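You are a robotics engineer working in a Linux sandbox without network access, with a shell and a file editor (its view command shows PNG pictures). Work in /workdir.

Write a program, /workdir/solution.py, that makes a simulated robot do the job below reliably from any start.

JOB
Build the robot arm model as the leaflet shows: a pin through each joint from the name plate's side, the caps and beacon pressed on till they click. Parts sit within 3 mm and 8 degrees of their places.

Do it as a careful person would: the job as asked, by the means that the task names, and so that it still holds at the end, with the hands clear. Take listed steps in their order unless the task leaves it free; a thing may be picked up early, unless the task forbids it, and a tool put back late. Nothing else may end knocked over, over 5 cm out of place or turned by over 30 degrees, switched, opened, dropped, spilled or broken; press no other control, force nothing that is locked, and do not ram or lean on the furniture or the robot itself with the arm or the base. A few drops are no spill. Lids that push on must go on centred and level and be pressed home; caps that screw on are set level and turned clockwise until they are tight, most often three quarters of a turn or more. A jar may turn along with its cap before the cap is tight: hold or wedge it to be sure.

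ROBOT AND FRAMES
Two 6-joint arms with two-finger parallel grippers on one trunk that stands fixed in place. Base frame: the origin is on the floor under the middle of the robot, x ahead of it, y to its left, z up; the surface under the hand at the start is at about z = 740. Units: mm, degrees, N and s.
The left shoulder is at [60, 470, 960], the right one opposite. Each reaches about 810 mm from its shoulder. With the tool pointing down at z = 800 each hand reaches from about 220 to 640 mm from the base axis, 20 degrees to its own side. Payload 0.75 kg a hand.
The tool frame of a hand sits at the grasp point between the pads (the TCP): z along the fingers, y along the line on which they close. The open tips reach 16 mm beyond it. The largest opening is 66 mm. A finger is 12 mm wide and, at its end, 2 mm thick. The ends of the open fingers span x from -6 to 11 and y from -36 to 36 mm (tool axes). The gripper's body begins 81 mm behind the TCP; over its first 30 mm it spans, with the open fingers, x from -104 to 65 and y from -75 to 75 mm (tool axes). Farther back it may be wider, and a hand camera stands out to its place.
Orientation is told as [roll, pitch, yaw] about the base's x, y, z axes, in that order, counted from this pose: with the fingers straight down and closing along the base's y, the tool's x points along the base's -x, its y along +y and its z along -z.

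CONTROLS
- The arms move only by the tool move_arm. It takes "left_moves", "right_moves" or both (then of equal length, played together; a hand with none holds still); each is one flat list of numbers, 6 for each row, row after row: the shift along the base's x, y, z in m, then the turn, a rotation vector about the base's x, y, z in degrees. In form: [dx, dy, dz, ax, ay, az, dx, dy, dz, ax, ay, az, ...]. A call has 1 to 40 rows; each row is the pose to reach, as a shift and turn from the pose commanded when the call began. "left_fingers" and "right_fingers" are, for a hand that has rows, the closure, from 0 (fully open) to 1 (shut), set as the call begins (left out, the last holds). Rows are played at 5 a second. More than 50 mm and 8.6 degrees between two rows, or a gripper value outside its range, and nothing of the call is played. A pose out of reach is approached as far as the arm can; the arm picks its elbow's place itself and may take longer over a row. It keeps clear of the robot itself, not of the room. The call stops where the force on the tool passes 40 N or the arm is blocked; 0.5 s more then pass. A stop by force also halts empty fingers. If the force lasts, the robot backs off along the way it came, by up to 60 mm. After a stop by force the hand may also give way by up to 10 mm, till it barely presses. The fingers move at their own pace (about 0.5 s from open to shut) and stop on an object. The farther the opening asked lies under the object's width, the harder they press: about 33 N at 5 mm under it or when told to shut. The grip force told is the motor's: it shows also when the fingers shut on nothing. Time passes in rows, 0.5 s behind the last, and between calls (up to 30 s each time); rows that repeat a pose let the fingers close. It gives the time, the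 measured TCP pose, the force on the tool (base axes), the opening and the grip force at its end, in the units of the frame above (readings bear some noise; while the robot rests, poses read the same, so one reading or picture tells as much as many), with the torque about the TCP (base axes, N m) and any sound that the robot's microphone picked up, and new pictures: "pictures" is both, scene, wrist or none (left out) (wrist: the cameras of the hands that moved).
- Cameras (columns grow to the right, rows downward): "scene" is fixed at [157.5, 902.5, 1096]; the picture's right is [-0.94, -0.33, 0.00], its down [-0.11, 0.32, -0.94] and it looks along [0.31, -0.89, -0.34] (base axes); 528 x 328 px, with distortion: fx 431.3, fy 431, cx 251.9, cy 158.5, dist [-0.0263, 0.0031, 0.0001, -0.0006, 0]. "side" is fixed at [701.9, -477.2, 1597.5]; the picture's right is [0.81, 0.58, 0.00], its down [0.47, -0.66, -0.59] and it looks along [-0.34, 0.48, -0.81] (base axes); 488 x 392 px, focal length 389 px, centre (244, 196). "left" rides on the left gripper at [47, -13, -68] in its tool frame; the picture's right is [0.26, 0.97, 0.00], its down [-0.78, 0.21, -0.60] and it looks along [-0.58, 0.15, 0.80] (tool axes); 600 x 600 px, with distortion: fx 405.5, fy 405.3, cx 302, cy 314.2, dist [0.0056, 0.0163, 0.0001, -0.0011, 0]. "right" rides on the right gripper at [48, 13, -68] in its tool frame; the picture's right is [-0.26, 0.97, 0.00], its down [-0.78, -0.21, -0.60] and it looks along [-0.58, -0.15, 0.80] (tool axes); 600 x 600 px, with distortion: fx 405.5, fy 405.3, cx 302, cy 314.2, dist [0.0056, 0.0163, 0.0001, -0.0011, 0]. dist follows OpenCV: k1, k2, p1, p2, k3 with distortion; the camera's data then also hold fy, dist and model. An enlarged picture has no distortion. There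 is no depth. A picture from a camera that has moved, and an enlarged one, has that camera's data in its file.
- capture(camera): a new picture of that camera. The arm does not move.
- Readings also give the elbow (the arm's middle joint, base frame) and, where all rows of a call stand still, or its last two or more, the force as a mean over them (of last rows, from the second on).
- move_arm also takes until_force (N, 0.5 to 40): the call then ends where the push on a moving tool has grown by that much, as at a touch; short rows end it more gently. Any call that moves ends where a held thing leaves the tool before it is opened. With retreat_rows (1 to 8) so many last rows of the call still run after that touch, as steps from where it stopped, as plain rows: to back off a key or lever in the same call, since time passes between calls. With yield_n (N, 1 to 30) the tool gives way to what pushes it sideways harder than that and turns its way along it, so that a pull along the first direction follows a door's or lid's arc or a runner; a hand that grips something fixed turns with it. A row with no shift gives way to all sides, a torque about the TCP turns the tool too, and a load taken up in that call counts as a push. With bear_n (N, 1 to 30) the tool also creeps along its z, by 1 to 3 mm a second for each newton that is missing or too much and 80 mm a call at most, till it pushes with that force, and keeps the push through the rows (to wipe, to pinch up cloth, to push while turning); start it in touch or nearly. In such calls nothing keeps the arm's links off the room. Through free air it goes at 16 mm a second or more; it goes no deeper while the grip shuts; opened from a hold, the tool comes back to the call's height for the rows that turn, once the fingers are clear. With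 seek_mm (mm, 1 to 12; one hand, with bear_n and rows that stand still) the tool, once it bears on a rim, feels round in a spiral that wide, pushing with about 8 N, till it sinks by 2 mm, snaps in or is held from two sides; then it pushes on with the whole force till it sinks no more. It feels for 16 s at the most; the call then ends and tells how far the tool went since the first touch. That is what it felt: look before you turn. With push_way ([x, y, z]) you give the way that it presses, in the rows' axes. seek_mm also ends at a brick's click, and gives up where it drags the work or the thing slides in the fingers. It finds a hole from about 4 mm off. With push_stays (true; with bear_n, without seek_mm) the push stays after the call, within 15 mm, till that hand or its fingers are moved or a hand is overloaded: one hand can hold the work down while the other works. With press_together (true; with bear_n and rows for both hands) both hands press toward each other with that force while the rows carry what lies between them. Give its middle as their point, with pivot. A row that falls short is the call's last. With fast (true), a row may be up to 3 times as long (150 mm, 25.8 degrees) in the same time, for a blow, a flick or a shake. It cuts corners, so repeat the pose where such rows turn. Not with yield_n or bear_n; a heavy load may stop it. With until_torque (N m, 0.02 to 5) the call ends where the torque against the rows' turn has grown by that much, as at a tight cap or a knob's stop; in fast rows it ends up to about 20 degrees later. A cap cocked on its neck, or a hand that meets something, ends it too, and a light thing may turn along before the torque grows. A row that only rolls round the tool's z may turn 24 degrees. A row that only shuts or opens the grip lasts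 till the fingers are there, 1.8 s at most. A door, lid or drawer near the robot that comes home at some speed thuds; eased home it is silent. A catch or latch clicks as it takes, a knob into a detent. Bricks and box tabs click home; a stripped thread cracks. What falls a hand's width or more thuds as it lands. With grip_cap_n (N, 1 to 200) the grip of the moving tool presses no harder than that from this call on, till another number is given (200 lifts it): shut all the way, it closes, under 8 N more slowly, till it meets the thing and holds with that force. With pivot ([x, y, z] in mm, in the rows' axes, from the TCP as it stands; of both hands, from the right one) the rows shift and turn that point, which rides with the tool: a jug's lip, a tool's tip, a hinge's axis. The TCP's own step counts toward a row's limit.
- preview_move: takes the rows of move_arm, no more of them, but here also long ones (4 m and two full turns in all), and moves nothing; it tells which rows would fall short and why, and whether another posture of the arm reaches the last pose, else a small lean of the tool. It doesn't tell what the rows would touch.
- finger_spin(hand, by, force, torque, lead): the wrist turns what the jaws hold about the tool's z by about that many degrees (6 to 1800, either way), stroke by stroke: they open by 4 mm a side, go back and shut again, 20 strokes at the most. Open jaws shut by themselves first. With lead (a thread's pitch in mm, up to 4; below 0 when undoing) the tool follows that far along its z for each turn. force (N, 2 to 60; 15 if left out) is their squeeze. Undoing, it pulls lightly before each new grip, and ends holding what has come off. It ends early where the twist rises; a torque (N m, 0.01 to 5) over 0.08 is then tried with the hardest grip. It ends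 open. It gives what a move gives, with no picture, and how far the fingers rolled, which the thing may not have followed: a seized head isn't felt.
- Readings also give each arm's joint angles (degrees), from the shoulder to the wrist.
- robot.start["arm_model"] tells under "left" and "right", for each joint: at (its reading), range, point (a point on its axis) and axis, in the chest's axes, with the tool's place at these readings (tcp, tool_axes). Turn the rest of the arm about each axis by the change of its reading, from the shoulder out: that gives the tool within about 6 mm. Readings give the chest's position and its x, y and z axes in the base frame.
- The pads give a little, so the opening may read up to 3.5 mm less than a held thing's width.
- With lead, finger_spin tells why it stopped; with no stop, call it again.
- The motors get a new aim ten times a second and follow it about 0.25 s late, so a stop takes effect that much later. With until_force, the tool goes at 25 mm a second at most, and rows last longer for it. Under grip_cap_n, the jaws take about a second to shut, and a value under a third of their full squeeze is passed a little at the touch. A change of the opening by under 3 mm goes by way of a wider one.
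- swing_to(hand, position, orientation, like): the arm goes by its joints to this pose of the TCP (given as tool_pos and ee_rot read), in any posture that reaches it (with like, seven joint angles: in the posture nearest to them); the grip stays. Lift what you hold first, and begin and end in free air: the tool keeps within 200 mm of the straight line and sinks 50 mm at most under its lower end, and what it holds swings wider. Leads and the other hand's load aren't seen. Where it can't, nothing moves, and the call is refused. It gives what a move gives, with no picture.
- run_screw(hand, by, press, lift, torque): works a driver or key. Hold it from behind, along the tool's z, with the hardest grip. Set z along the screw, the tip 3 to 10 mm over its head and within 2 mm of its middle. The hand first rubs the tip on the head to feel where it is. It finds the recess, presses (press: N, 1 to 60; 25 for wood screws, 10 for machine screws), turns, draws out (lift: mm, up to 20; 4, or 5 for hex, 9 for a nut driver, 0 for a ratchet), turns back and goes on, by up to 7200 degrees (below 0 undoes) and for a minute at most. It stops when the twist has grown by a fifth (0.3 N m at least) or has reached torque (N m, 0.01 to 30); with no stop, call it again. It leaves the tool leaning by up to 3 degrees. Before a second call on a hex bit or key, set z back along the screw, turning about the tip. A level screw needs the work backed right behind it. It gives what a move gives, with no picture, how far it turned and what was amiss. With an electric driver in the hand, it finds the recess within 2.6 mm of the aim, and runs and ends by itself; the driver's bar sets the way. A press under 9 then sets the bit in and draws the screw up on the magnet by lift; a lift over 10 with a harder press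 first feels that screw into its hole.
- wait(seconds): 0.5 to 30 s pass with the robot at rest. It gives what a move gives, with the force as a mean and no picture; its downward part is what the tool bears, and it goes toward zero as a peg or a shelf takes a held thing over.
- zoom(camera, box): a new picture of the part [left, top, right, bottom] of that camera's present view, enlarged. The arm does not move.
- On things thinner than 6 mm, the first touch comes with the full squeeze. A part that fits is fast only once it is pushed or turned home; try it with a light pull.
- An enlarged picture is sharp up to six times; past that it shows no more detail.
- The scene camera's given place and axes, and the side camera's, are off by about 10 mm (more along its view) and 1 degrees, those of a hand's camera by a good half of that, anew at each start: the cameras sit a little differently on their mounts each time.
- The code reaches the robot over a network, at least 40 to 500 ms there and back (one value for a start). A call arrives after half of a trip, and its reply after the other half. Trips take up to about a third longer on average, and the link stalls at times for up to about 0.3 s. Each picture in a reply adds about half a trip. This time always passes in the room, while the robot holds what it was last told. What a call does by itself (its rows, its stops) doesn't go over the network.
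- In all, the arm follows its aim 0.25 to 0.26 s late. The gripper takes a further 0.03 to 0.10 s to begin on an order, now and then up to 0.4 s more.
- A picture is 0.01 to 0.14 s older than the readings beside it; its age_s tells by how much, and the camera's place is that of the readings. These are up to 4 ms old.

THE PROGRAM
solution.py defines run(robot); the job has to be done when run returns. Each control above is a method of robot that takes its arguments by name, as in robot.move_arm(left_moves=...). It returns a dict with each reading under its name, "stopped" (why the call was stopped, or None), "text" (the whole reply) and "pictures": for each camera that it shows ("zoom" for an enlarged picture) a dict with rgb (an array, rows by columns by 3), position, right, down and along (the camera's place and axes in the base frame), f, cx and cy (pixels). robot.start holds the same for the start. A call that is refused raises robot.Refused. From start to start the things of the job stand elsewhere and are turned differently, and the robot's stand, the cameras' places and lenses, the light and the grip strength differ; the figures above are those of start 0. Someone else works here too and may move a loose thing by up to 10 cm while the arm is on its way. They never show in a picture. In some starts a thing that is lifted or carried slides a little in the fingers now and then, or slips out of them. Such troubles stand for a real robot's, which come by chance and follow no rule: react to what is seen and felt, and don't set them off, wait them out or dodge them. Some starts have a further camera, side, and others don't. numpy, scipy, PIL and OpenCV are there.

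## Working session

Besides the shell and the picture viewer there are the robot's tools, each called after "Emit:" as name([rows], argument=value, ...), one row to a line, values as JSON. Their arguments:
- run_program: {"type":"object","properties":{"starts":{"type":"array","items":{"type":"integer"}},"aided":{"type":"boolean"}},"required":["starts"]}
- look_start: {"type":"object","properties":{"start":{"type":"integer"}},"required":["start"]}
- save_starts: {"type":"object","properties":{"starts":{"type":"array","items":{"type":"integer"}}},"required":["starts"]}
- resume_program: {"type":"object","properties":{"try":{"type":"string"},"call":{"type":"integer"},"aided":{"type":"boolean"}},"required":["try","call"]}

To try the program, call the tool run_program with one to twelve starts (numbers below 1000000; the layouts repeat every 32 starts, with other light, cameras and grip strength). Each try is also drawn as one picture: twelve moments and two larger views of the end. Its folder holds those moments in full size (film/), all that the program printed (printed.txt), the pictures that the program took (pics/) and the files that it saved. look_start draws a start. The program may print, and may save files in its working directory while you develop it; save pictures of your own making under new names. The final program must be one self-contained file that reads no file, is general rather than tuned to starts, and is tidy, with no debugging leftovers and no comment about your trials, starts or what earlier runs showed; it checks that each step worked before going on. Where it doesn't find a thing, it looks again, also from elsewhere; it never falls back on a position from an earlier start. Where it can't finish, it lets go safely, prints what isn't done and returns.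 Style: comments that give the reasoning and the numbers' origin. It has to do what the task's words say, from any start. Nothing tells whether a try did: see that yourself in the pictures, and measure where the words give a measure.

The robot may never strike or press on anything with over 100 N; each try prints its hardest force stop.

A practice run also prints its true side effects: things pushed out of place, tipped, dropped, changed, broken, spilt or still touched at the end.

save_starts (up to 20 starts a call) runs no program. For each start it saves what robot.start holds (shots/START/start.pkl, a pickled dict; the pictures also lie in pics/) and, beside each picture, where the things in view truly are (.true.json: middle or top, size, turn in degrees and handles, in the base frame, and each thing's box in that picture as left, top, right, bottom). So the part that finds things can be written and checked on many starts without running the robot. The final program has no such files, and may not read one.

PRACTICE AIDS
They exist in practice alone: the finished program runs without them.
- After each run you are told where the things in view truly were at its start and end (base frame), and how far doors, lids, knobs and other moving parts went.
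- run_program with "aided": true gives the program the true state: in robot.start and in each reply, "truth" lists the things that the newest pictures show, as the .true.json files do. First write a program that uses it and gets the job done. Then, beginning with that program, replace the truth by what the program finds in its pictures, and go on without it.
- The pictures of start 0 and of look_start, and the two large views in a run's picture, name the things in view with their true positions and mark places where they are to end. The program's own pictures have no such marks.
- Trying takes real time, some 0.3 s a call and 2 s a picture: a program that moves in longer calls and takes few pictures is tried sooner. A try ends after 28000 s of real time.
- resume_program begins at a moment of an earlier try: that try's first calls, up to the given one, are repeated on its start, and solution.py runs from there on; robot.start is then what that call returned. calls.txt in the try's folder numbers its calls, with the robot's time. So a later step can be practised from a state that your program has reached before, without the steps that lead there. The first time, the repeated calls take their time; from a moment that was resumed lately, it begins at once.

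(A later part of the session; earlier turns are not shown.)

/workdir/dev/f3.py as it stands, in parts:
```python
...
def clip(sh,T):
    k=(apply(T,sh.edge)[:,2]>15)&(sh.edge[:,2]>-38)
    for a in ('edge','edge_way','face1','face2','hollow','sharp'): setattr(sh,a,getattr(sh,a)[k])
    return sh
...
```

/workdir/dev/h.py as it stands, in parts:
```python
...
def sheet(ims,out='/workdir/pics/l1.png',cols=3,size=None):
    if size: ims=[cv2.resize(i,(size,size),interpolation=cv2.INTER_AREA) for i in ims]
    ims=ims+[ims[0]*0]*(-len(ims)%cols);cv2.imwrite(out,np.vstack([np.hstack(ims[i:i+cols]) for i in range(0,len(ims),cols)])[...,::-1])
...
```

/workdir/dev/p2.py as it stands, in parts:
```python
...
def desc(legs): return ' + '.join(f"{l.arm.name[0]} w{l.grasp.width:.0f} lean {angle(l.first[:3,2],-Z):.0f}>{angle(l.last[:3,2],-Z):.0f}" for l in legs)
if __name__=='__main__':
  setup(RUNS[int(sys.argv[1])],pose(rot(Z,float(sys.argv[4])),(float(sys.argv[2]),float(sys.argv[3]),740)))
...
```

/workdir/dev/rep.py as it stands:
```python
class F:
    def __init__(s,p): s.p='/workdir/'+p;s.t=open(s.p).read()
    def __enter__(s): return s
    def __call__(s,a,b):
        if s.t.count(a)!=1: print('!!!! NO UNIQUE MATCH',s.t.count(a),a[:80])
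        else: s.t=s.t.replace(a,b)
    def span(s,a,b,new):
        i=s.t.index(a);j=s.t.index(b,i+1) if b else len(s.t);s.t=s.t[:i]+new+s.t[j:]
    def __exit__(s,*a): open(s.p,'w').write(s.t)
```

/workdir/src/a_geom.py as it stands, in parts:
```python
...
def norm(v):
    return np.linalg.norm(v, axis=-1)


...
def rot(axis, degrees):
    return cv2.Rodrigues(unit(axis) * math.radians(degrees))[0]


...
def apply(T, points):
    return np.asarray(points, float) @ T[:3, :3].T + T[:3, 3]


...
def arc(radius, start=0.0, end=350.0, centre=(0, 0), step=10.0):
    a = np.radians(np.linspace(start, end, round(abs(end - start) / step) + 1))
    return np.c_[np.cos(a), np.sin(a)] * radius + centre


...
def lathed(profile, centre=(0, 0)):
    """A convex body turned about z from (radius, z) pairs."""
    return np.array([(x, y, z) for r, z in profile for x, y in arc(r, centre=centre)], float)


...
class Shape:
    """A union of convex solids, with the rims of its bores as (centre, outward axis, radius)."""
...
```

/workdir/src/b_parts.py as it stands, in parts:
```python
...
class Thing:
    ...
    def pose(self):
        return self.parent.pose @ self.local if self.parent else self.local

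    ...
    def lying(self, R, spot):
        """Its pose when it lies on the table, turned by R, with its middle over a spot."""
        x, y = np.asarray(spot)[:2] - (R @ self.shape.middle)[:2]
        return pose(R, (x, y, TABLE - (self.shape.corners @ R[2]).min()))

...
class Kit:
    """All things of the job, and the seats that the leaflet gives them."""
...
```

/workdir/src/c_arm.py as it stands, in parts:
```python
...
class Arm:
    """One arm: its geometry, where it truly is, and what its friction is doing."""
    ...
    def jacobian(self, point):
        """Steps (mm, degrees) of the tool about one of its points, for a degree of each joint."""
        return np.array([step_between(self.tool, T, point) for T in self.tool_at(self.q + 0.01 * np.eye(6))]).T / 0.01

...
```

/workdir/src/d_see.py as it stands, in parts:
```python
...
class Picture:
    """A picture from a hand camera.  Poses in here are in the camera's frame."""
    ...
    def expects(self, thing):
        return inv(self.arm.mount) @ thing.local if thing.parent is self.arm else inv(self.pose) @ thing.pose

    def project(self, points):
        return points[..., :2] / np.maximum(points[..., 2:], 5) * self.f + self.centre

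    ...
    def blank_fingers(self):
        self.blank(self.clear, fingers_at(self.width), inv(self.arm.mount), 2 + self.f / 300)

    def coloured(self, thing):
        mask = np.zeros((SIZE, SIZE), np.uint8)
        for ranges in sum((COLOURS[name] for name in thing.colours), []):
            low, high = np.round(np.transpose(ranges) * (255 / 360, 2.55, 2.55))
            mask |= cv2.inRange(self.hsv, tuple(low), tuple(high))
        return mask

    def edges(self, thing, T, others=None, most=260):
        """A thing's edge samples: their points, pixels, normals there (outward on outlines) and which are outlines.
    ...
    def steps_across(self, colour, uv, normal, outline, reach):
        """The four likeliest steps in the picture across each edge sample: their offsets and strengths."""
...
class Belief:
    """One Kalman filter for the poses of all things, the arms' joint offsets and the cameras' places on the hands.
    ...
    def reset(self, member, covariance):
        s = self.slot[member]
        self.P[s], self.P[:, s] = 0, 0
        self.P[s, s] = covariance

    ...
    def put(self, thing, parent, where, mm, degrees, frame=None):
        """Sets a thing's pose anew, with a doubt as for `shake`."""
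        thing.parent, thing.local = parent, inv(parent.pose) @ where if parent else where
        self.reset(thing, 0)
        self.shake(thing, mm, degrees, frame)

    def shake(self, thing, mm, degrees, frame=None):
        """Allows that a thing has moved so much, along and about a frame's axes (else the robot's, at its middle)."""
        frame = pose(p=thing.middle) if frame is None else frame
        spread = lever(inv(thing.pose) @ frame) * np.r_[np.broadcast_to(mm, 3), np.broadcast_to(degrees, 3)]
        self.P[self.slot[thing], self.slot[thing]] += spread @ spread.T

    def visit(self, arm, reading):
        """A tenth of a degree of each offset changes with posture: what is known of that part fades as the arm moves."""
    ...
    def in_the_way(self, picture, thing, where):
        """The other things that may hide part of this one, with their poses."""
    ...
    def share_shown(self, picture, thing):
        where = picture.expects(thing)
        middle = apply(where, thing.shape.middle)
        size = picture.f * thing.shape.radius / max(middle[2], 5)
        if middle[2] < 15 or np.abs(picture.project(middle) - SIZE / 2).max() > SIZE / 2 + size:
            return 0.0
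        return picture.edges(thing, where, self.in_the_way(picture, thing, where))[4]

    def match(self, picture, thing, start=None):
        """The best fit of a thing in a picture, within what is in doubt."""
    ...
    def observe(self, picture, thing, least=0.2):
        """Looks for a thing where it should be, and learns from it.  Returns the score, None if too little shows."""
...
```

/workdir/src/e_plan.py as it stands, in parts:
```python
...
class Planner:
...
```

View /workdir/pics/l1.png

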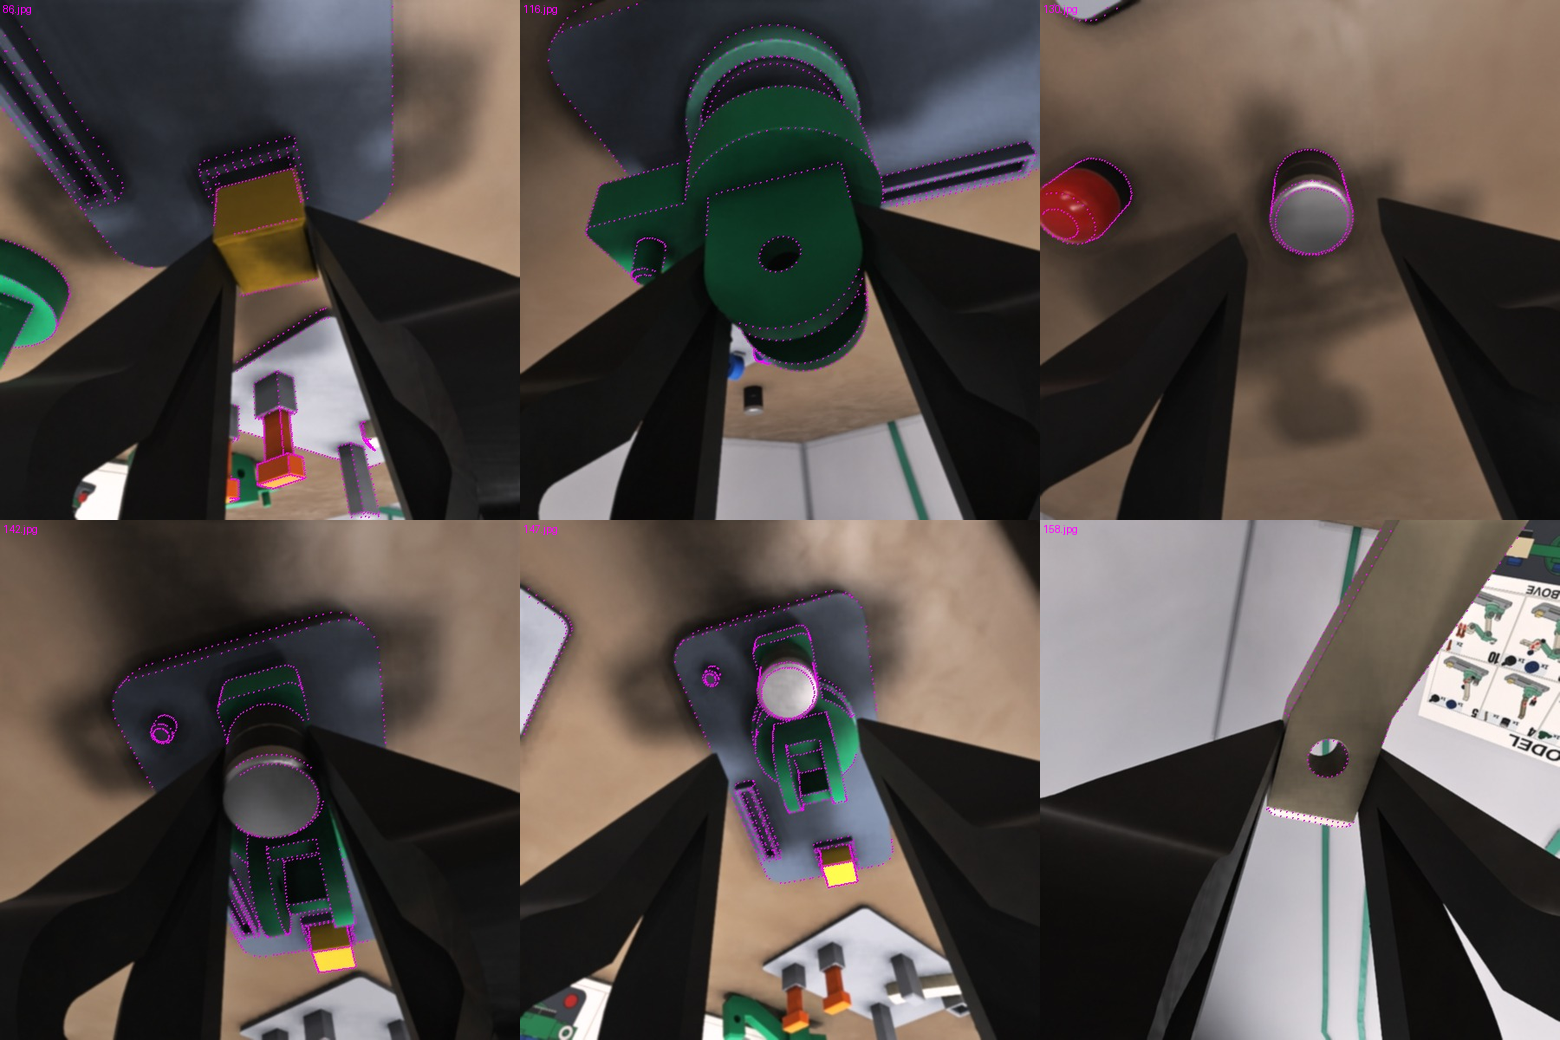

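```bash
cd /workdir/dev; cat >> h.py <<'E'
class Off:
    """offline state at a picture of a dev run"""
    def __init__(s,run):
        s.run=glob.glob(f'/workdir/runs/{run}*')[0];s.kit=Kit();s.arms=[Arm('left'),Arm('right')]
        for a in s.arms: a.reading=np.array([0,0,90,0,60,0.])
        s.B=Belief(s.kit,s.arms);s.pl=Planner(s.kit,s.arms)
        s.ns=sorted(int(f.split('/')[-1][:-4]) for f in glob.glob(s.run+'/ov/*.pkl'))
        s.files=dict(zip(s.ns[::-1],sorted(glob.glob(s.run+'/pics/*_zoom.png'),key=lambda f:-int(f.split('/')[-1].split('_')[0]))))
        s.N={t.name:t for t in s.kit.things+s.arms+[a.jaws for a in s.arms]}
    def load(s,n,kind='ov'):
        S=s.S=pickle.load(open(f'{s.run}/{kind}/{n}.pkl','rb'));N=s.N;s.B.P=S['P'].astype(float)
        for k,(p,l) in S['things'].items(): N[k].parent,N[k].local=N.get(p),l
        for k,(f,h,q,pk,rd,w) in S['arms'].items(): a=N[k];a.__dict__.update(f);a.held=N.get(h);s.B.posture[a]=q;a.reading=rd;a.width=w
        if kind=='ov':
            p=Picture(N[S['arm']],{**S['shot'],'rgb':cv2.imread(s.files[n])[...,::-1].copy()});s.blank(p);return p
    def blank(s,p): p.blank_fingers()
E
cat > fx.py <<'E'
from h import *
o=Off('021');rows=[]
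for n in o.ns:
    if n<43: continue
    p=o.load(n);a=p.arm
    st=[t for t in o.kit.things if t.known and a not in t.chain and t is not o.kit.leaflet]
    key=(a.name,a.held and a.held.name)
    if not rows or rows[-1][1]!=key or n-rows[-1][0]>3: ref={t:t.local for t in st};g=n
    for t in st: t.local=ref.get(t,t.local)
    o.B.P[:]=np.eye(len(o.B.P))*1e-6;o.B.reset(a,np.eye(6)*.3**2);o.B.posture[a]=p.reading
    for t in sorted(st,key=lambda t:-t.shape.radius):
        if norm(t.middle-p.pose[:3,3])<300: o.B.observe(p,t,.2)
    rows.append((n,key,g,a.offsets.copy(),a.aim-p.reading,a.way,p.reading))
    if a.held: print(n,key[0][0],(a.offsets*100).round(),'aim-rd',((a.aim-p.reading)*100).round(),'rd',p.reading[:3])
pickle.dump(rows,open('fx.pkl','wb'))
E
python fx.py
```

```text
53 l [  31.    5.  -35.   -1.  228. -180.] aim-rd [ -23.  -28. -104.   -3.   57.  -20.] rd [-61.46  52.44  52.56]
55 l [  33.    5.  -36.   -1.  232. -174.] aim-rd [-14. -24. -26.  -2. -23.  16.] rd [-61.73  53.89  53.29]
58 l [  33.    3.  -35.   -4.  234. -174.] aim-rd [-18. -30. -72.   3.  32.   2.] rd [-61.73  53.98  53.02]
60 l [  34.    9.  -41.   -4.  230. -175.] aim-rd [-16. -31. -65.  13.   4. -32.] rd [-61.76  54.9   53.07]
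62 l [  35.    9.  -43.   -6.  234. -172.] aim-rd [ -5. -27. -45.  -8.  23. -37.] rd [-61.95  55.99  53.96]
64 l [  36.    8.  -43.   -8.  235. -173.] aim-rd [ 17. -21. -96. -24.  12.  -1.] rd [-61.79  56.65  53.9 ]
81 r [  77.   56.  -92. -155.   90.  100.] aim-rd [   9.  -16. -121.    3.   22.   17.] rd [59.1  51.66 55.65]
83 r [  72.   53. -104. -144.  119.   75.] aim-rd [-16. -31. -71.  21.  16.  -5.] rd [58.92 53.37 56.8 ]
86 r [  73.   53.  -99. -148.  113.   70.] aim-rd [ -1. -73. -91.   3.  15.  22.] rd [59.21 53.4  56.15]
89 r [  72.   59. -108. -151.  117.   68.] aim-rd [  2. -64. -49. -33. -22.  29.] rd [59.24 53.38 55.75]
92 r [  72.   55. -104. -147.  116.   66.] aim-rd [ -1. -76. -61.  34.  -2. -35.] rd [59.24 53.72 55.39]
94 r [  68.   53. -104. -140.  121.   61.] aim-rd [  1. -26. -23.  -1.  11. -10.] rd [59.24 53.96 57.06]
108 r [  92.   24.  -50. -133.  111.   73.] aim-rd [  26. -268.    3.  -44.   17.   51.] rd [67.05 35.22 82.25]
110 r [  95.   23.  -46. -135.  108.   73.] aim-rd [ -4. -30. -28. -26.  26.  13.] rd [66.91 37.53 82.79]
113 r [  92.   21.  -46. -136.  108.   74.] aim-rd [ -2. -65. -62. -16.  42. -33.] rd [66.86 37.6  82.36]
116 r [  93.   22.  -45. -137.  108.   73.] aim-rd [  4. -69. -86. -41.  34.  10.] rd [66.83 37.84 81.98]
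119 r [  92.   24.  -48. -137.  104.   75.] aim-rd [  2. -65. -71.   9.  27. -34.] rd [66.82 37.81 81.97]
121 r [  91.   19.  -38. -133.  100.   66.] aim-rd [ 17. -49.  18. -35. -27.  31.] rd [66.95 38.69 82.48]
123 r [  87.   25.  -57. -127.  102.   75.] aim-rd [ -5. -20. -15. -45.   1.  40.] rd [66.87 39.52 83.  ]
138 r [  71.   37.  -70. -130.   97.   64.] aim-rd [  2. -15. -47.   3.  21.  -4.] rd [59.62 26.7  95.47]
140 r [  68.   36.  -75. -131.  102.   64.] aim-rd [-24.   3. -28.  22. -17. -36.] rd [59.3  28.82 95.89]
142 r [  67.   35.  -72. -130.  103.   62.] aim-rd [-24.  -6. -25.  23.  -6. -38.] rd [59.17 30.16 96.12]
144 r [  66.   35.  -72. -134.  101.   63.] aim-rd [-27.  12. -52.  35.  36. -50.] rd [59.15 30.89 96.33]
158 l [  27.   11.  -39.    4.  242. -182.] aim-rd [ -9. -32. -30.   5.  21.  33.] rd [-83.17  29.44 101.3 ]
```

```bash
cd /workdir; sed -n '84,85p' runs/021_start1/replies.txt; for r in 008_start0 009_start0 010_start0 011_start0 012_start1 013_start1 014_start1 015_start0 016_start0; do echo "== $r: $(wc -l < runs/$r/calls.txt) calls; $(ls runs/$r | tr '\n' ' ')"; done; sed -n '/^def run/,$p' runs/015_start0/solution.py | cut -c1-220 | head -30;  sed -n '/^def run/,$p' runs/014_start1/solution.py | cut -c1-220 | head -30
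```

```text
84 move_arm {'right_moves': 3} t: 170.0 | left_tool_pos: [286.1, 449.7, 1079.9] | left_ee_rot: [0.0, -2.3, -2.1] | left_contact_force: [1.4, -0.3, -0.2] | left_torque: [-0.01, 0.02, 0.03] | left_width: 66.0 | left_grip_force: 0.1 | left_joint angles: [5.3, -26.4, 0.0, 111.7, -0.2, 92.4, 3.1] | right_tool_pos: [363.0, 40.2, 792.5] | right_ee_rot: [1.7, -9.9, 56.5] | right_contact_force: [-4.2, -7.8, 0.1] | right_torque: [0.1, -0.07, -0.05] | right_width: 20.9 | right_grip_force: 33.0 | right_joint angles: [58.9, 53.5, 0.0, 56.3, 1.5, 60.3, 1.6] | right joints allow a turn about the tool's z of: [170.0, -170.0]
85 move_arm {'right_moves': 3} t: 171.5 | left_tool_pos: [286.0, 449.7, 1080.0] | left_ee_rot: [0.0, -2.3, -2.1] | left_contact_force: [1.5, -1.3, -0.1] | left_torque: [-0.01, 0.01, 0.01] | left_width: 66.0 | left_grip_force: 0.0 | left_joint angles: [5.3, -26.4, 0.0, 111.7, -0.2, 92.4, 3.1] | right_tool_pos: [362.1, 41.7, 794.0] | right_ee_rot: [1.2, -10.0, 56.7] | right_contact_force: [-4.8, -8.0, -0.2] | right_torque: [0.13, 0.0, -0.01] | right_width: 20.9 | right_grip_force: 33.2 | right_joint angles: [59.2, 53.5, 0.0, 56.0, 0.9, 60.5, 2.0] | right joints allow a turn about the tool's z of: [170.0, -170.0]
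== 008_start0: 236 calls; calls.txt film film.png log.pkl pics printed.txt solution.py 
== 009_start0: 240 calls; calls.txt film film.png log.pkl pics printed.txt solution.py 
== 010_start0: 109 calls; calls.txt film film.png log.pkl pics printed.txt solution.py 
== 011_start0: 28 calls; calls.txt film film.png pics printed.txt solution.py 
== 012_start1: 6 calls; calls.txt film film.png pics printed.txt solution.py 
== 013_start1: 125 calls; calls.txt film film.png out.txt pics printed.txt solution.py 
== 014_start1: 75 calls; calls.txt film film.png log.pkl pics printed.txt solution.py 
== 015_start0: 10 calls; calls.txt film film.png pics printed.txt solution.py 
== 016_start0: 19 calls; calls.txt film film.png pics printed.txt solution.py 
def run(robot):
    rig=Rig(robot)
    rig.left.offsets=np.array([1.01,0.33,-0.06,-3.06,-0.17,2.])*rig.left.signs
    rig.right.offsets=np.array([1.4,0.99,-1.02,-4.86,1.41,1.37])*rig.right.signs
    for a in rig.arms: rig.regain_aim(a)
    D=np.diag([-1.,1,-1])
    for a in rig.arms: rig.line(a,pose(D,(330,330*a.side,1020)),30)
    a=rig.right
    # grip the post (closing along the model's x), lift, turn, set down
    R=rot(Z,1)@rot(Y,-25)@D
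    T=pose(R,(471.4,-13.8,781))
    rig.line(a,moved(T,(0,0,90)),25,width=45);rig.line(a,T,6);rig.grip(a,0);print(a.width,a.force)
    r=robot.wait(seconds=1);print(r['text'])
    rig.line(a,moved(T,(0,0,70)),4);print(a.width,a.force)
    r=robot.wait(seconds=1);print(r['text']);robot.capture(camera='right');robot.zoom(camera='scene',box=[150,100,350,300])
    T2=pose(rot(Z,50)@R,(350,-60,781))
    rig.line(a,moved(T2,(0,0,70)),8);robot.zoom(camera='scene',box=[150,100,350,300])
    rig.line(a,T2,4,free=False);rig.grip(a,50);rig.line(a,moved(T2,(0,0,120)),15)
def run(robot):
    rig=Rig(robot);rng=np.random.default_rng(0);L=[]
    for a in rig.arms: rig.regain_aim(a)
    D=np.diag([-1.,1,-1])
    for a in rig.arms: rig.line(a,pose(D,(330,330*a.side,1020)),30)
    a=rig.left;T=pose(rot(Z,-30)@rot(Y,-10)@D,(440,120,870));rig.line(a,T,25);q0=a.joints_for(T)[0]
    note=rig.note
    def n2(r): rig.last=r;return note(r)
    rig.note=n2
    def go(tag,qs):
        rig.send(a,qs,free=False);r=rig.last;L.append((tag,np.array(qs),a.reading.copy(),r.get('left_mean force',r['left_contact_force']),r['left_torque']))
    ik=lambda p:a.joints_for(moved(T,p))[0]
    for k in range(14):
        s=rng.uniform(-1.5,1.5,3)*(k>4);go('desc',[ik(s+[0,0,z]) for z in (40,40,40,30,22,16,12,8,4,0,0,0)])
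    B=np.array([.7,3,-1.6,1,1,1])
    for k in range(14):
        q=ik(rng.uniform(-1.5,1.5,3)*(k>4));go('loop',[q-B,q-B,q-B,q-B*.3,q,q,q])
    for k in range(10):
        q=ik(rng.uniform(-1.5,1.5,3));go('loopbig',[q-B,q-B,q-B,q,q,q])
    B=np.array([.5,.5,0,.8,.8,.8]);q0=a.reading-[0,1.2,.3,0,0,0]
    for k in range(16):
        q=q0+rng.uniform(-1,1,6)*[.15,0,0,.3,.3,0]*(k>4);go('wrist',[q-B,q-B,q,q,q])
    B=np.array([0,1,0,0,0,0])
    for k in range(16):
        q=q0+rng.uniform(-1,1,6)*[0,0,0,.3,.3,0]*(k>5);go('shd',[q-B,q,q,q])
    pickle.dump(L,open('log.pkl','wb'))
```

```bash
cd /workdir/dev; cat > fy.py <<'E'
from h import *
L=pickle.load(open('/workdir/runs/014_start1/log.pkl','rb'));a=Arm('left')
for tag,qs,rd,f,t in L:
    a.reading=rd;J=a.jacobian(np.zeros(3));tau=(J[:3].T@np.array(f))*57.3/1000+J[3:].T@np.array(t)
    if tag in('wrist','shd','desc'): print(tag[:2],'cmd',((qs[-1]-L[0][1][-1])*100).round().astype(int),'cmd-rd',((qs[-1]-rd)*100).round().astype(int),'tau',(tau*100).round().astype(int))
E
python fy.py | tr -s ' '
```

```text
de cmd [0 0 0 0 0 0] cmd-rd [ 0 -33 11 9 -38 -25] tau [ -9 -119 -101 5 -17 3]
de cmd [0 0 0 0 0 0] cmd-rd [ -1 -44 27 15 -51 -27] tau [ 8 -118 -92 7 -14 6]
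de cmd [0 0 0 0 0 0] cmd-rd [ -7 -45 22 19 -40 -36] tau [ 6 -129 -109 2 -23 -3]
de cmd [0 0 0 0 0 0] cmd-rd [-10 -22 -2 18 -33 -27] tau [ 17 -121 -102 3 -20 -2]
de cmd [0 0 0 0 0 0] cmd-rd [ -8 -45 42 20 -50 -32] tau [ -12 -125 -100 -6 -14 3]
de cmd [ 1 -27 46 0 -18 1] cmd-rd [-12 -21 -7 21 -26 -34] tau [ 4 -137 -116 1 -21 0]
de cmd [ -7 6 19 2 -24 -9] cmd-rd [ -3 -30 17 20 -48 -14] tau [ 15 -120 -101 4 -19 -2]
de cmd [ -5 -25 34 1 -9 -6] cmd-rd [ 0 -29 29 18 -56 -11] tau [ -8 -128 -111 0 -21 1]
de cmd [ 0 -3 -26 -1 29 1] cmd-rd [ 5 -29 15 17 -40 -24] tau [ -10 -123 -101 2 -15 5]
de cmd [ 17 9 -24 -4 15 19] cmd-rd [ 3 -27 26 15 -48 -6] tau [ -13 -136 -122 1 -30 3]
de cmd [ 2 20 -13 0 -8 1] cmd-rd [-13 -33 6 18 -26 -23] tau [ 18 -127 -106 5 -20 -3]
de cmd [ 6 12 -10 -1 -3 7] cmd-rd [ -2 -20 -15 17 -22 -20] tau [ -38 -128 -109 -10 -22 2]
de cmd [ 10 -25 17 -2 8 11] cmd-rd [-11 -38 39 18 -51 -23] tau [ 7 -133 -110 4 -22 0]
de cmd [ -2 -4 18 1 -14 -3] cmd-rd [ -7 -45 36 19 -44 -18] tau [ 11 -130 -111 3 -22 -2]
wr cmd [ -13 -116 117 -27 -70 11] cmd-rd [ 7 -139 -16 9 23 -4] tau [ -17 -29 -125 -5 -80 1]
wr cmd [ -13 -116 117 -27 -70 11] cmd-rd [ 16 -130 -29 14 23 -1] tau [ -7 7 -83 -3 -70 0]
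wr cmd [ -13 -116 117 -27 -70 11] cmd-rd [ 5 -133 -31 12 19 39] tau [ -1 -12 -77 -9 -60 -7]
wr cmd [ -13 -116 117 -27 -70 11] cmd-rd [ 8 -128 -31 32 -2 -15] tau [ -6 8 -27 -9 -32 -5]
wr cmd [ -13 -116 117 -27 -70 11] cmd-rd [ 0 -130 -29 11 14 -22] tau [ 1 5 -53 -3 -50 1]
wr cmd [ -16 -116 117 -7 -75 11] cmd-rd [ 6 -126 -33 32 -4 -14] tau [-11 64 97 -14 36 -3]
wr cmd [ -27 -116 117 -17 -84 11] cmd-rd [ 7 -127 -28 45 38 -14] tau [ -4 -43 -138 -7 -94 -5]
wr cmd [ 1 -116 117 -53 -77 11] cmd-rd [ 2 -125 -33 35 20 -23] tau [ -4 23 -14 0 -29 -1]
wr cmd [ -13 -116 117 -38 -84 11] cmd-rd [ 26 -126 -30 -8 17 37] tau [-22 -5 -42 -9 -29 -1]
wr cmd [ -1 -116 117 3 -81 11] cmd-rd [ 3 -121 -36 20 34 -11] tau [-16 4 -68 -6 -59 0]
wr cmd [ -1 -116 117 1 -44 11] cmd-rd [ 14 -118 -41 5 25 13] tau [ -9 12 -20 -14 -30 -8]
wr cmd [ -2 -116 117 -16 -57 11] cmd-rd [ 23 -116 -41 0 -8 14] tau [ 2 58 66 -12 17 -5]
wr cmd [ -16 -116 117 -22 -88 11] cmd-rd [ -1 -117 -37 35 35 -12] tau [-19 6 -37 -12 -38 -2]
wr cmd [ -12 -116 117 -22 -100 11] cmd-rd [ -5 -115 -38 15 12 -26] tau [-6 28 43 -9 9 -2]
wr cmd [ 2 -116 117 -45 -60 11] cmd-rd [ 3 -117 -33 13 -10 5] tau [-21 51 101 -15 44 -6]
wr cmd [ -10 -116 117 -52 -70 11] cmd-rd [ 11 -116 -29 27 21 20] tau [ 10 -5 -56 -4 -43 -5]
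sh cmd [ -13 -116 117 -27 -70 11] cmd-rd [ -2 -114 -33 33 8 -35] tau [ -12 -51 -147 -4 -77 0]
sh cmd [ -13 -116 117 -27 -70 11] cmd-rd [ -1 -112 -37 9 13 -23] tau [ -8 -16 -63 -2 -29 1]
sh cmd [ -13 -116 117 -27 -70 11] cmd-rd [ -3 -110 -40 22 12 -32] tau [-26 -20 -80 -2 -44 3]
sh cmd [ -13 -116 117 -27 -70 11] cmd-rd [ -7 -109 -51 3 2 -34] tau [ 9 -3 -17 6 -21 2]
sh cmd [ -13 -116 117 -27 -70 11] cmd-rd [ -7 -110 -41 10 4 -26] tau [ -1 62 117 1 58 1]
sh cmd [ -13 -116 117 -27 -70 11] cmd-rd [ 2 -110 -32 5 -1 -11] tau [ 4 -35 -79 2 -44 1]
sh cmd [ -13 -116 117 -6 -77 11] cmd-rd [ 0 -112 -31 3 5 -10] tau [ -2 -17 -44 -5 -15 -3]
sh cmd [ -13 -116 117 -31 -47 11] cmd-rd [ 0 -107 -40 -17 23 -6] tau [-17 -24 -54 -4 -20 -1]
sh cmd [ -13 -116 117 -37 -52 11] cmd-rd [ 0 -105 -40 12 15 -21] tau [-13 36 44 -4 25 1]
sh cmd [ -13 -116 117 -50 -76 11] cmd-rd [ -1 -105 -40 8 -7 -24] tau [ -3 -22 -63 1 -29 -1]
sh cmd [ -13 -116 117 -14 -51 11] cmd-rd [ -2 -108 -38 15 11 -31] tau [ 9 7 -13 -2 0 -2]
sh cmd [ -13 -116 117 2 -70 11] cmd-rd [ -3 -104 -41 11 8 -22] tau [ -4 -56 -103 -3 -44 -1]
sh cmd [ -13 -116 117 -14 -82 11] cmd-rd [ 9 -104 -38 1 -10 -12] tau [ 12 69 113 8 54 3]
sh cmd [ -13 -116 117 -52 -71 11] cmd-rd [ 8 -105 -31 -15 6 6] tau [ 9 22 38 9 18 4]
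sh cmd [ -13 -116 117 -1 -59 11] cmd-rd [ 8 -106 -28 -12 -8 19] tau [ 20 66 151 -2 76 -1]
sh cmd [ -13 -116 117 -14 -66 11] cmd-rd [ 8 -105 -23 -17 -15 17] tau [-4 14 30 2 27 0]
```

```bash
cd /workdir/dev; cat > crop.py <<'E'
"""crop.py run thing n1 n2 ... : enlarged crops with the fitted edges (green = matched, red = not)"""
from h import *
def crop(o,n,name,size=500,refit=True):
    p=o.load(n);t=o.N[name]
    for x in sorted(o.kit.things,key=lambda t:-t.shape.radius):
        if x.known and x is not o.kit.leaflet and norm(x.middle-p.pose[:3,3])<400:
            s=o.B.observe(p,x,.12)
            if x is t: sc=s
    T=p.expects(t);pts,uv,nr,ol,_=p.edges(t,T,o.B.in_the_way(p,t,T))
    c=np.clip(p.project(apply(T,t.shape.corners)),0,600);m=(c.min(0)+c.max(0))/2;h=np.ptp(c,axis=0).max()/2+14;k=size/2/h
    im=cv2.warpAffine((255*(p.rgb/255)**.7).astype(np.uint8),np.array([[k,0,size/2-k*m[0]],[0,k,size/2-k*m[1]]]),(size,size),flags=cv2.INTER_CUBIC)
    if len(uv):
        off,st=p.steps_across(p.coloured(t),uv,nr,ol,4);g=(st*np.exp(-.5*(off/1.2)**2)).max(1)
        for q,v in zip((uv-m)*k+size/2,g): cv2.circle(im,tuple(int(x) for x in q.round()),1,(0,255,0) if v>.5 else (255,255,0) if v>.2 else (255,0,0),-1)
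    cv2.putText(im,f'{n} {name} {sc and round(sc,2)}',(4,14),0,.5,(255,0,255));return im
if __name__=='__main__':
    o=Off(sys.argv[1]);ims=[]
    for a in sys.argv[2:]:
        if a.isdigit(): ims.append(crop(o,int(a),name))
        else: name=a
    sheet(ims,cols=min(3,len(ims)))
E
python crop.py 021 motor 128 130 138 beacon 128 "inner finger" 86 99
```

```text
(no output)
```

View /workdir/pics/l1.png

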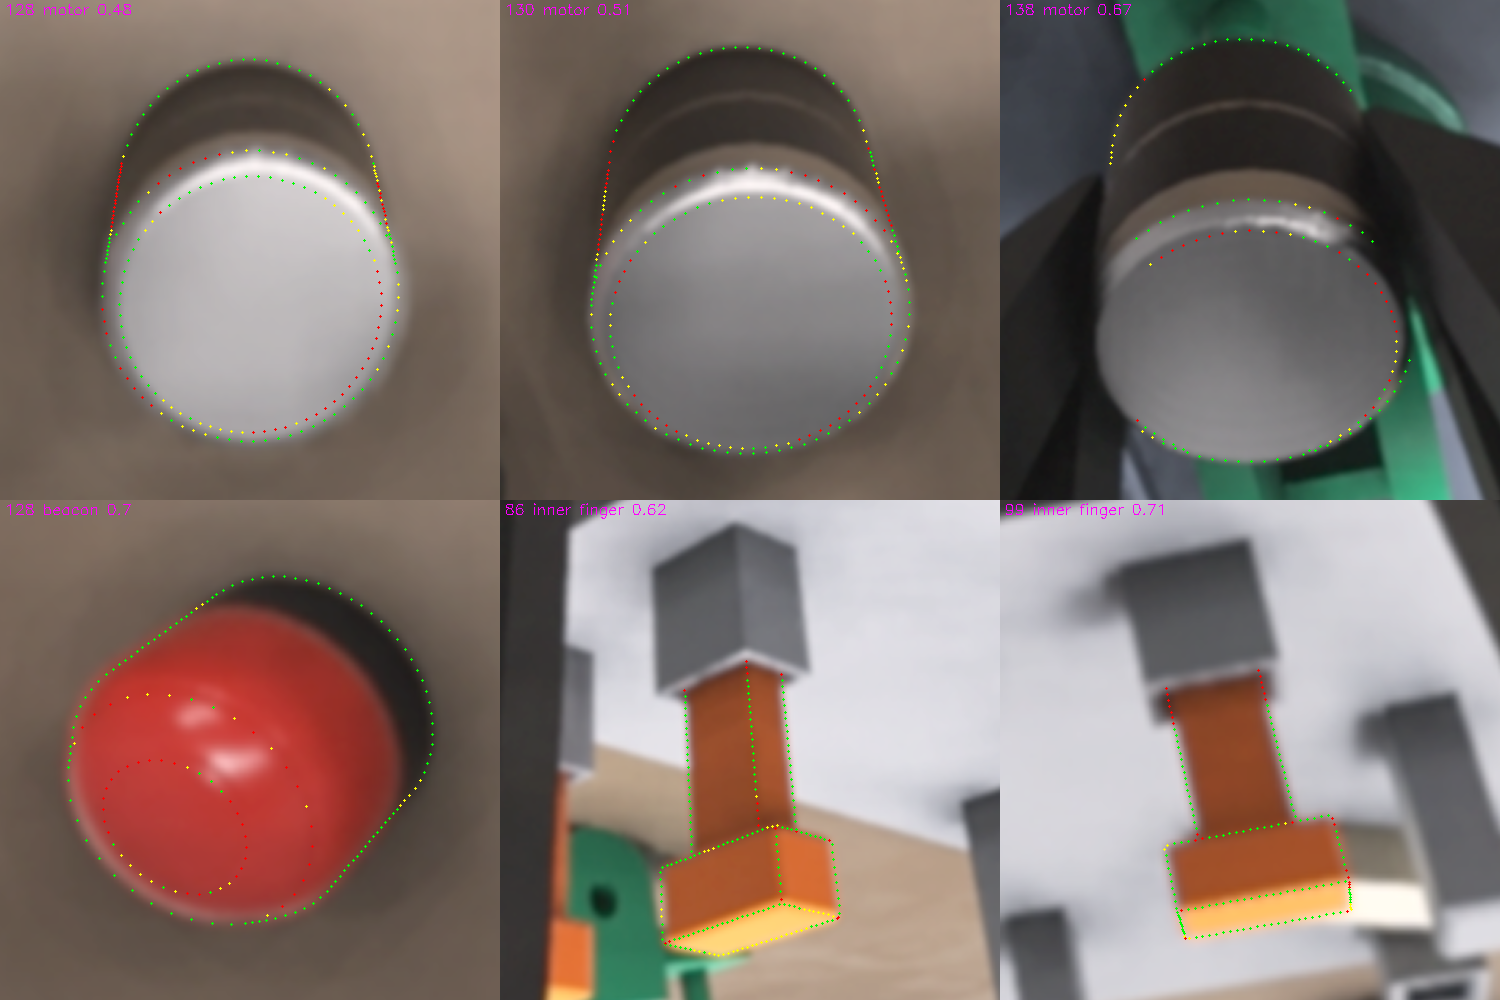

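```bash
cd /workdir/dev; cat > tune.py <<'E'
from h import *
def tune(name,make,x0,views,steps=(.6,.3,.15)):
    S=[]
    for run,ns in views:
        for n in ns:
            o=Off(run);p=o.load(n);t=o.N[name]
            for x in sorted(o.kit.things,key=lambda t:-t.shape.radius):
                if x.known and x is not o.kit.leaflet and x is not t and norm(x.middle-p.pose[:3,3])<400: o.B.observe(p,x,.3)
            o.B.shake(t,.4,.7);S.append((o,p,t))
    def f(x):
        sh=make(*x);sc=[]
        for o,p,t in S: t.shape=sh;sc.append(o.B.match(p,t,p.expects(t)).score)
        return np.mean(sc),np.array(sc)
    x=np.array(x0,float);b=f(x);print(name,x,b)
    for st in steps:
        for i in range(len(x)):
            for sg in(1,-1):
                while True:
                    y=x.copy();y[i]+=sg*st;c=f(y)
                    if c[0]>b[0]+.002: x,b=y,c
                    else: break
    print(' ->',x,b)
E
cat > t5.py <<'E'
from tune import *
def dome(r,z0,z1,c): return lathed([(r,z0),*arc(c,0,90,(r-c,z1-c),22.5)])
tune('motor',lambda r,R,z,c:Shape([lathed([(r,0),(r,z)]),dome(R,z,29,c)],spacing=1),(11.9,12.1,23.5,1.5),[('021',(128,130,132,138,140,142,147))])
tune('beacon',lambda r,R,z,c:Shape([lathed([(r,0),(r,z)]),dome(R,z,27,c)],spacing=1),(10,9.9,8,7),[('021',(128,130,132))])
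E
python t5.py
```

```text
motor [11.9 12.1 23.5  1.5] (np.float64(0.5226995239413302), array([0.47, 0.53, 0.47, 0.64, 0.63, 0.47, 0.46]))
 -> [12.2 12.1 23.5  2.1] (np.float64(0.5719545917681522), array([0.49, 0.52, 0.49, 0.74, 0.73, 0.54, 0.49]))
beacon [10.   9.9  8.   7. ] (np.float64(0.6687067713291585), array([0.77, 0.71, 0.53]))
 -> [10.    9.9   9.05  7.6 ] (np.float64(0.7477609294182338), array([0.77, 0.79, 0.68]))
```

```bash
cd /workdir/dev; python - <<'E'
from rep import F
with F('src/a_geom.py') as r:
    r('''def fence(''','''def domed(radius, z0, z1, rounding):
    return lathed([(radius, z0), *arc(rounding, 0, 90, (radius - rounding, z1 - rounding), 22.5)])


def fence(''')
with F('src/b_parts.py') as r:
    r('Shape([lathed([(12, 0), (12, 27.5), (10.5, 29)])], spacing=1)','Shape([lathed([(12.15, 0), (12.15, 23.5)]), domed(12.05, 23.5, 29, 2.1)], spacing=1)')
    r('Shape([lathed([(10, 0), (10, 20), (8.5, 24.1), (4.9, 27)])], spacing=1)','Shape([lathed([(10, 0), (10, 9)]), domed(9.9, 9, 27, 7.6)], spacing=1)')
E
cat > t6.py <<'E'
from h import *
import collections
o=Off('021');R=collections.defaultdict(list);rng=np.random.default_rng(0)
p=o.load(130);t=o.kit.motor;print(p.hsv[tuple(p.project(apply(p.expects(t),np.c_[arc(11,step=50),np.full(8,3)])).astype(int).T[::-1])]*[360/255,1/2.55,1/2.55])
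for n in o.ns[18::2]:
    p=o.load(n);o.B.visit(p.arm,p.reading)
    for t in o.kit.things:
        if t.known and t.mate and p.arm not in t.chain:
            for k in range(1):
                par,loc=t.parent,t.local
                ray=p.pose[:3,:3]@np.r_[rng.uniform(-.5,.5),rng.uniform(-.6,0),1]
                if ray[2]>-.3: continue
                spot=p.pose[:3,3]+ray*(750-p.pose[2,3])/ray[2]
                if norm(spot-t.middle)<15: continue
                o.B.put(t,None,t.lying(rot(Z,rng.uniform(0,360))@t.rests[0],spot),2,3)
                sh=o.B.share_shown(p,t)
                if sh>.12: R[t.name.split()[-1]].append(o.B.match(p,t).score)
                t.parent,t.local=par,loc
for k,v in R.items(): print(k,len(v),np.quantile(v,[.5,.9,1]))
E
python t6.py
```

```text
[[341.65   2.75  43.14]
 [348.71   3.53  57.25]
 [ 24.    31.37  18.82]
 [ 25.41  27.06  10.2 ]
 [ 29.65  28.63   8.24]
 [ 22.59  31.37  13.73]
 [331.76   1.96  38.82]
 [321.88   2.75  42.35]]
ring 11 [0.02 0.05 0.54]
shoulder 18 [0.03 0.06 0.08]
motor 15 [0.07 0.24 0.46]
arm 19 [0.02 0.04 0.06]
forearm 20 [0.03 0.07 0.08]
counterweight 18 [0.04 0.07 0.08]
head 19 [0.03 0.05 0.06]
beacon 16 [0.06 0.23 0.38]
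plate 14 [0.03 0.07 0.08]
finger 25 [0.02 0.04 0.06]
pin 47 [0.06 0.19 0.31]
cap 34 [0.03 0.11 0.18]
cube 14 [0.05 0.08 0.1 ]
```

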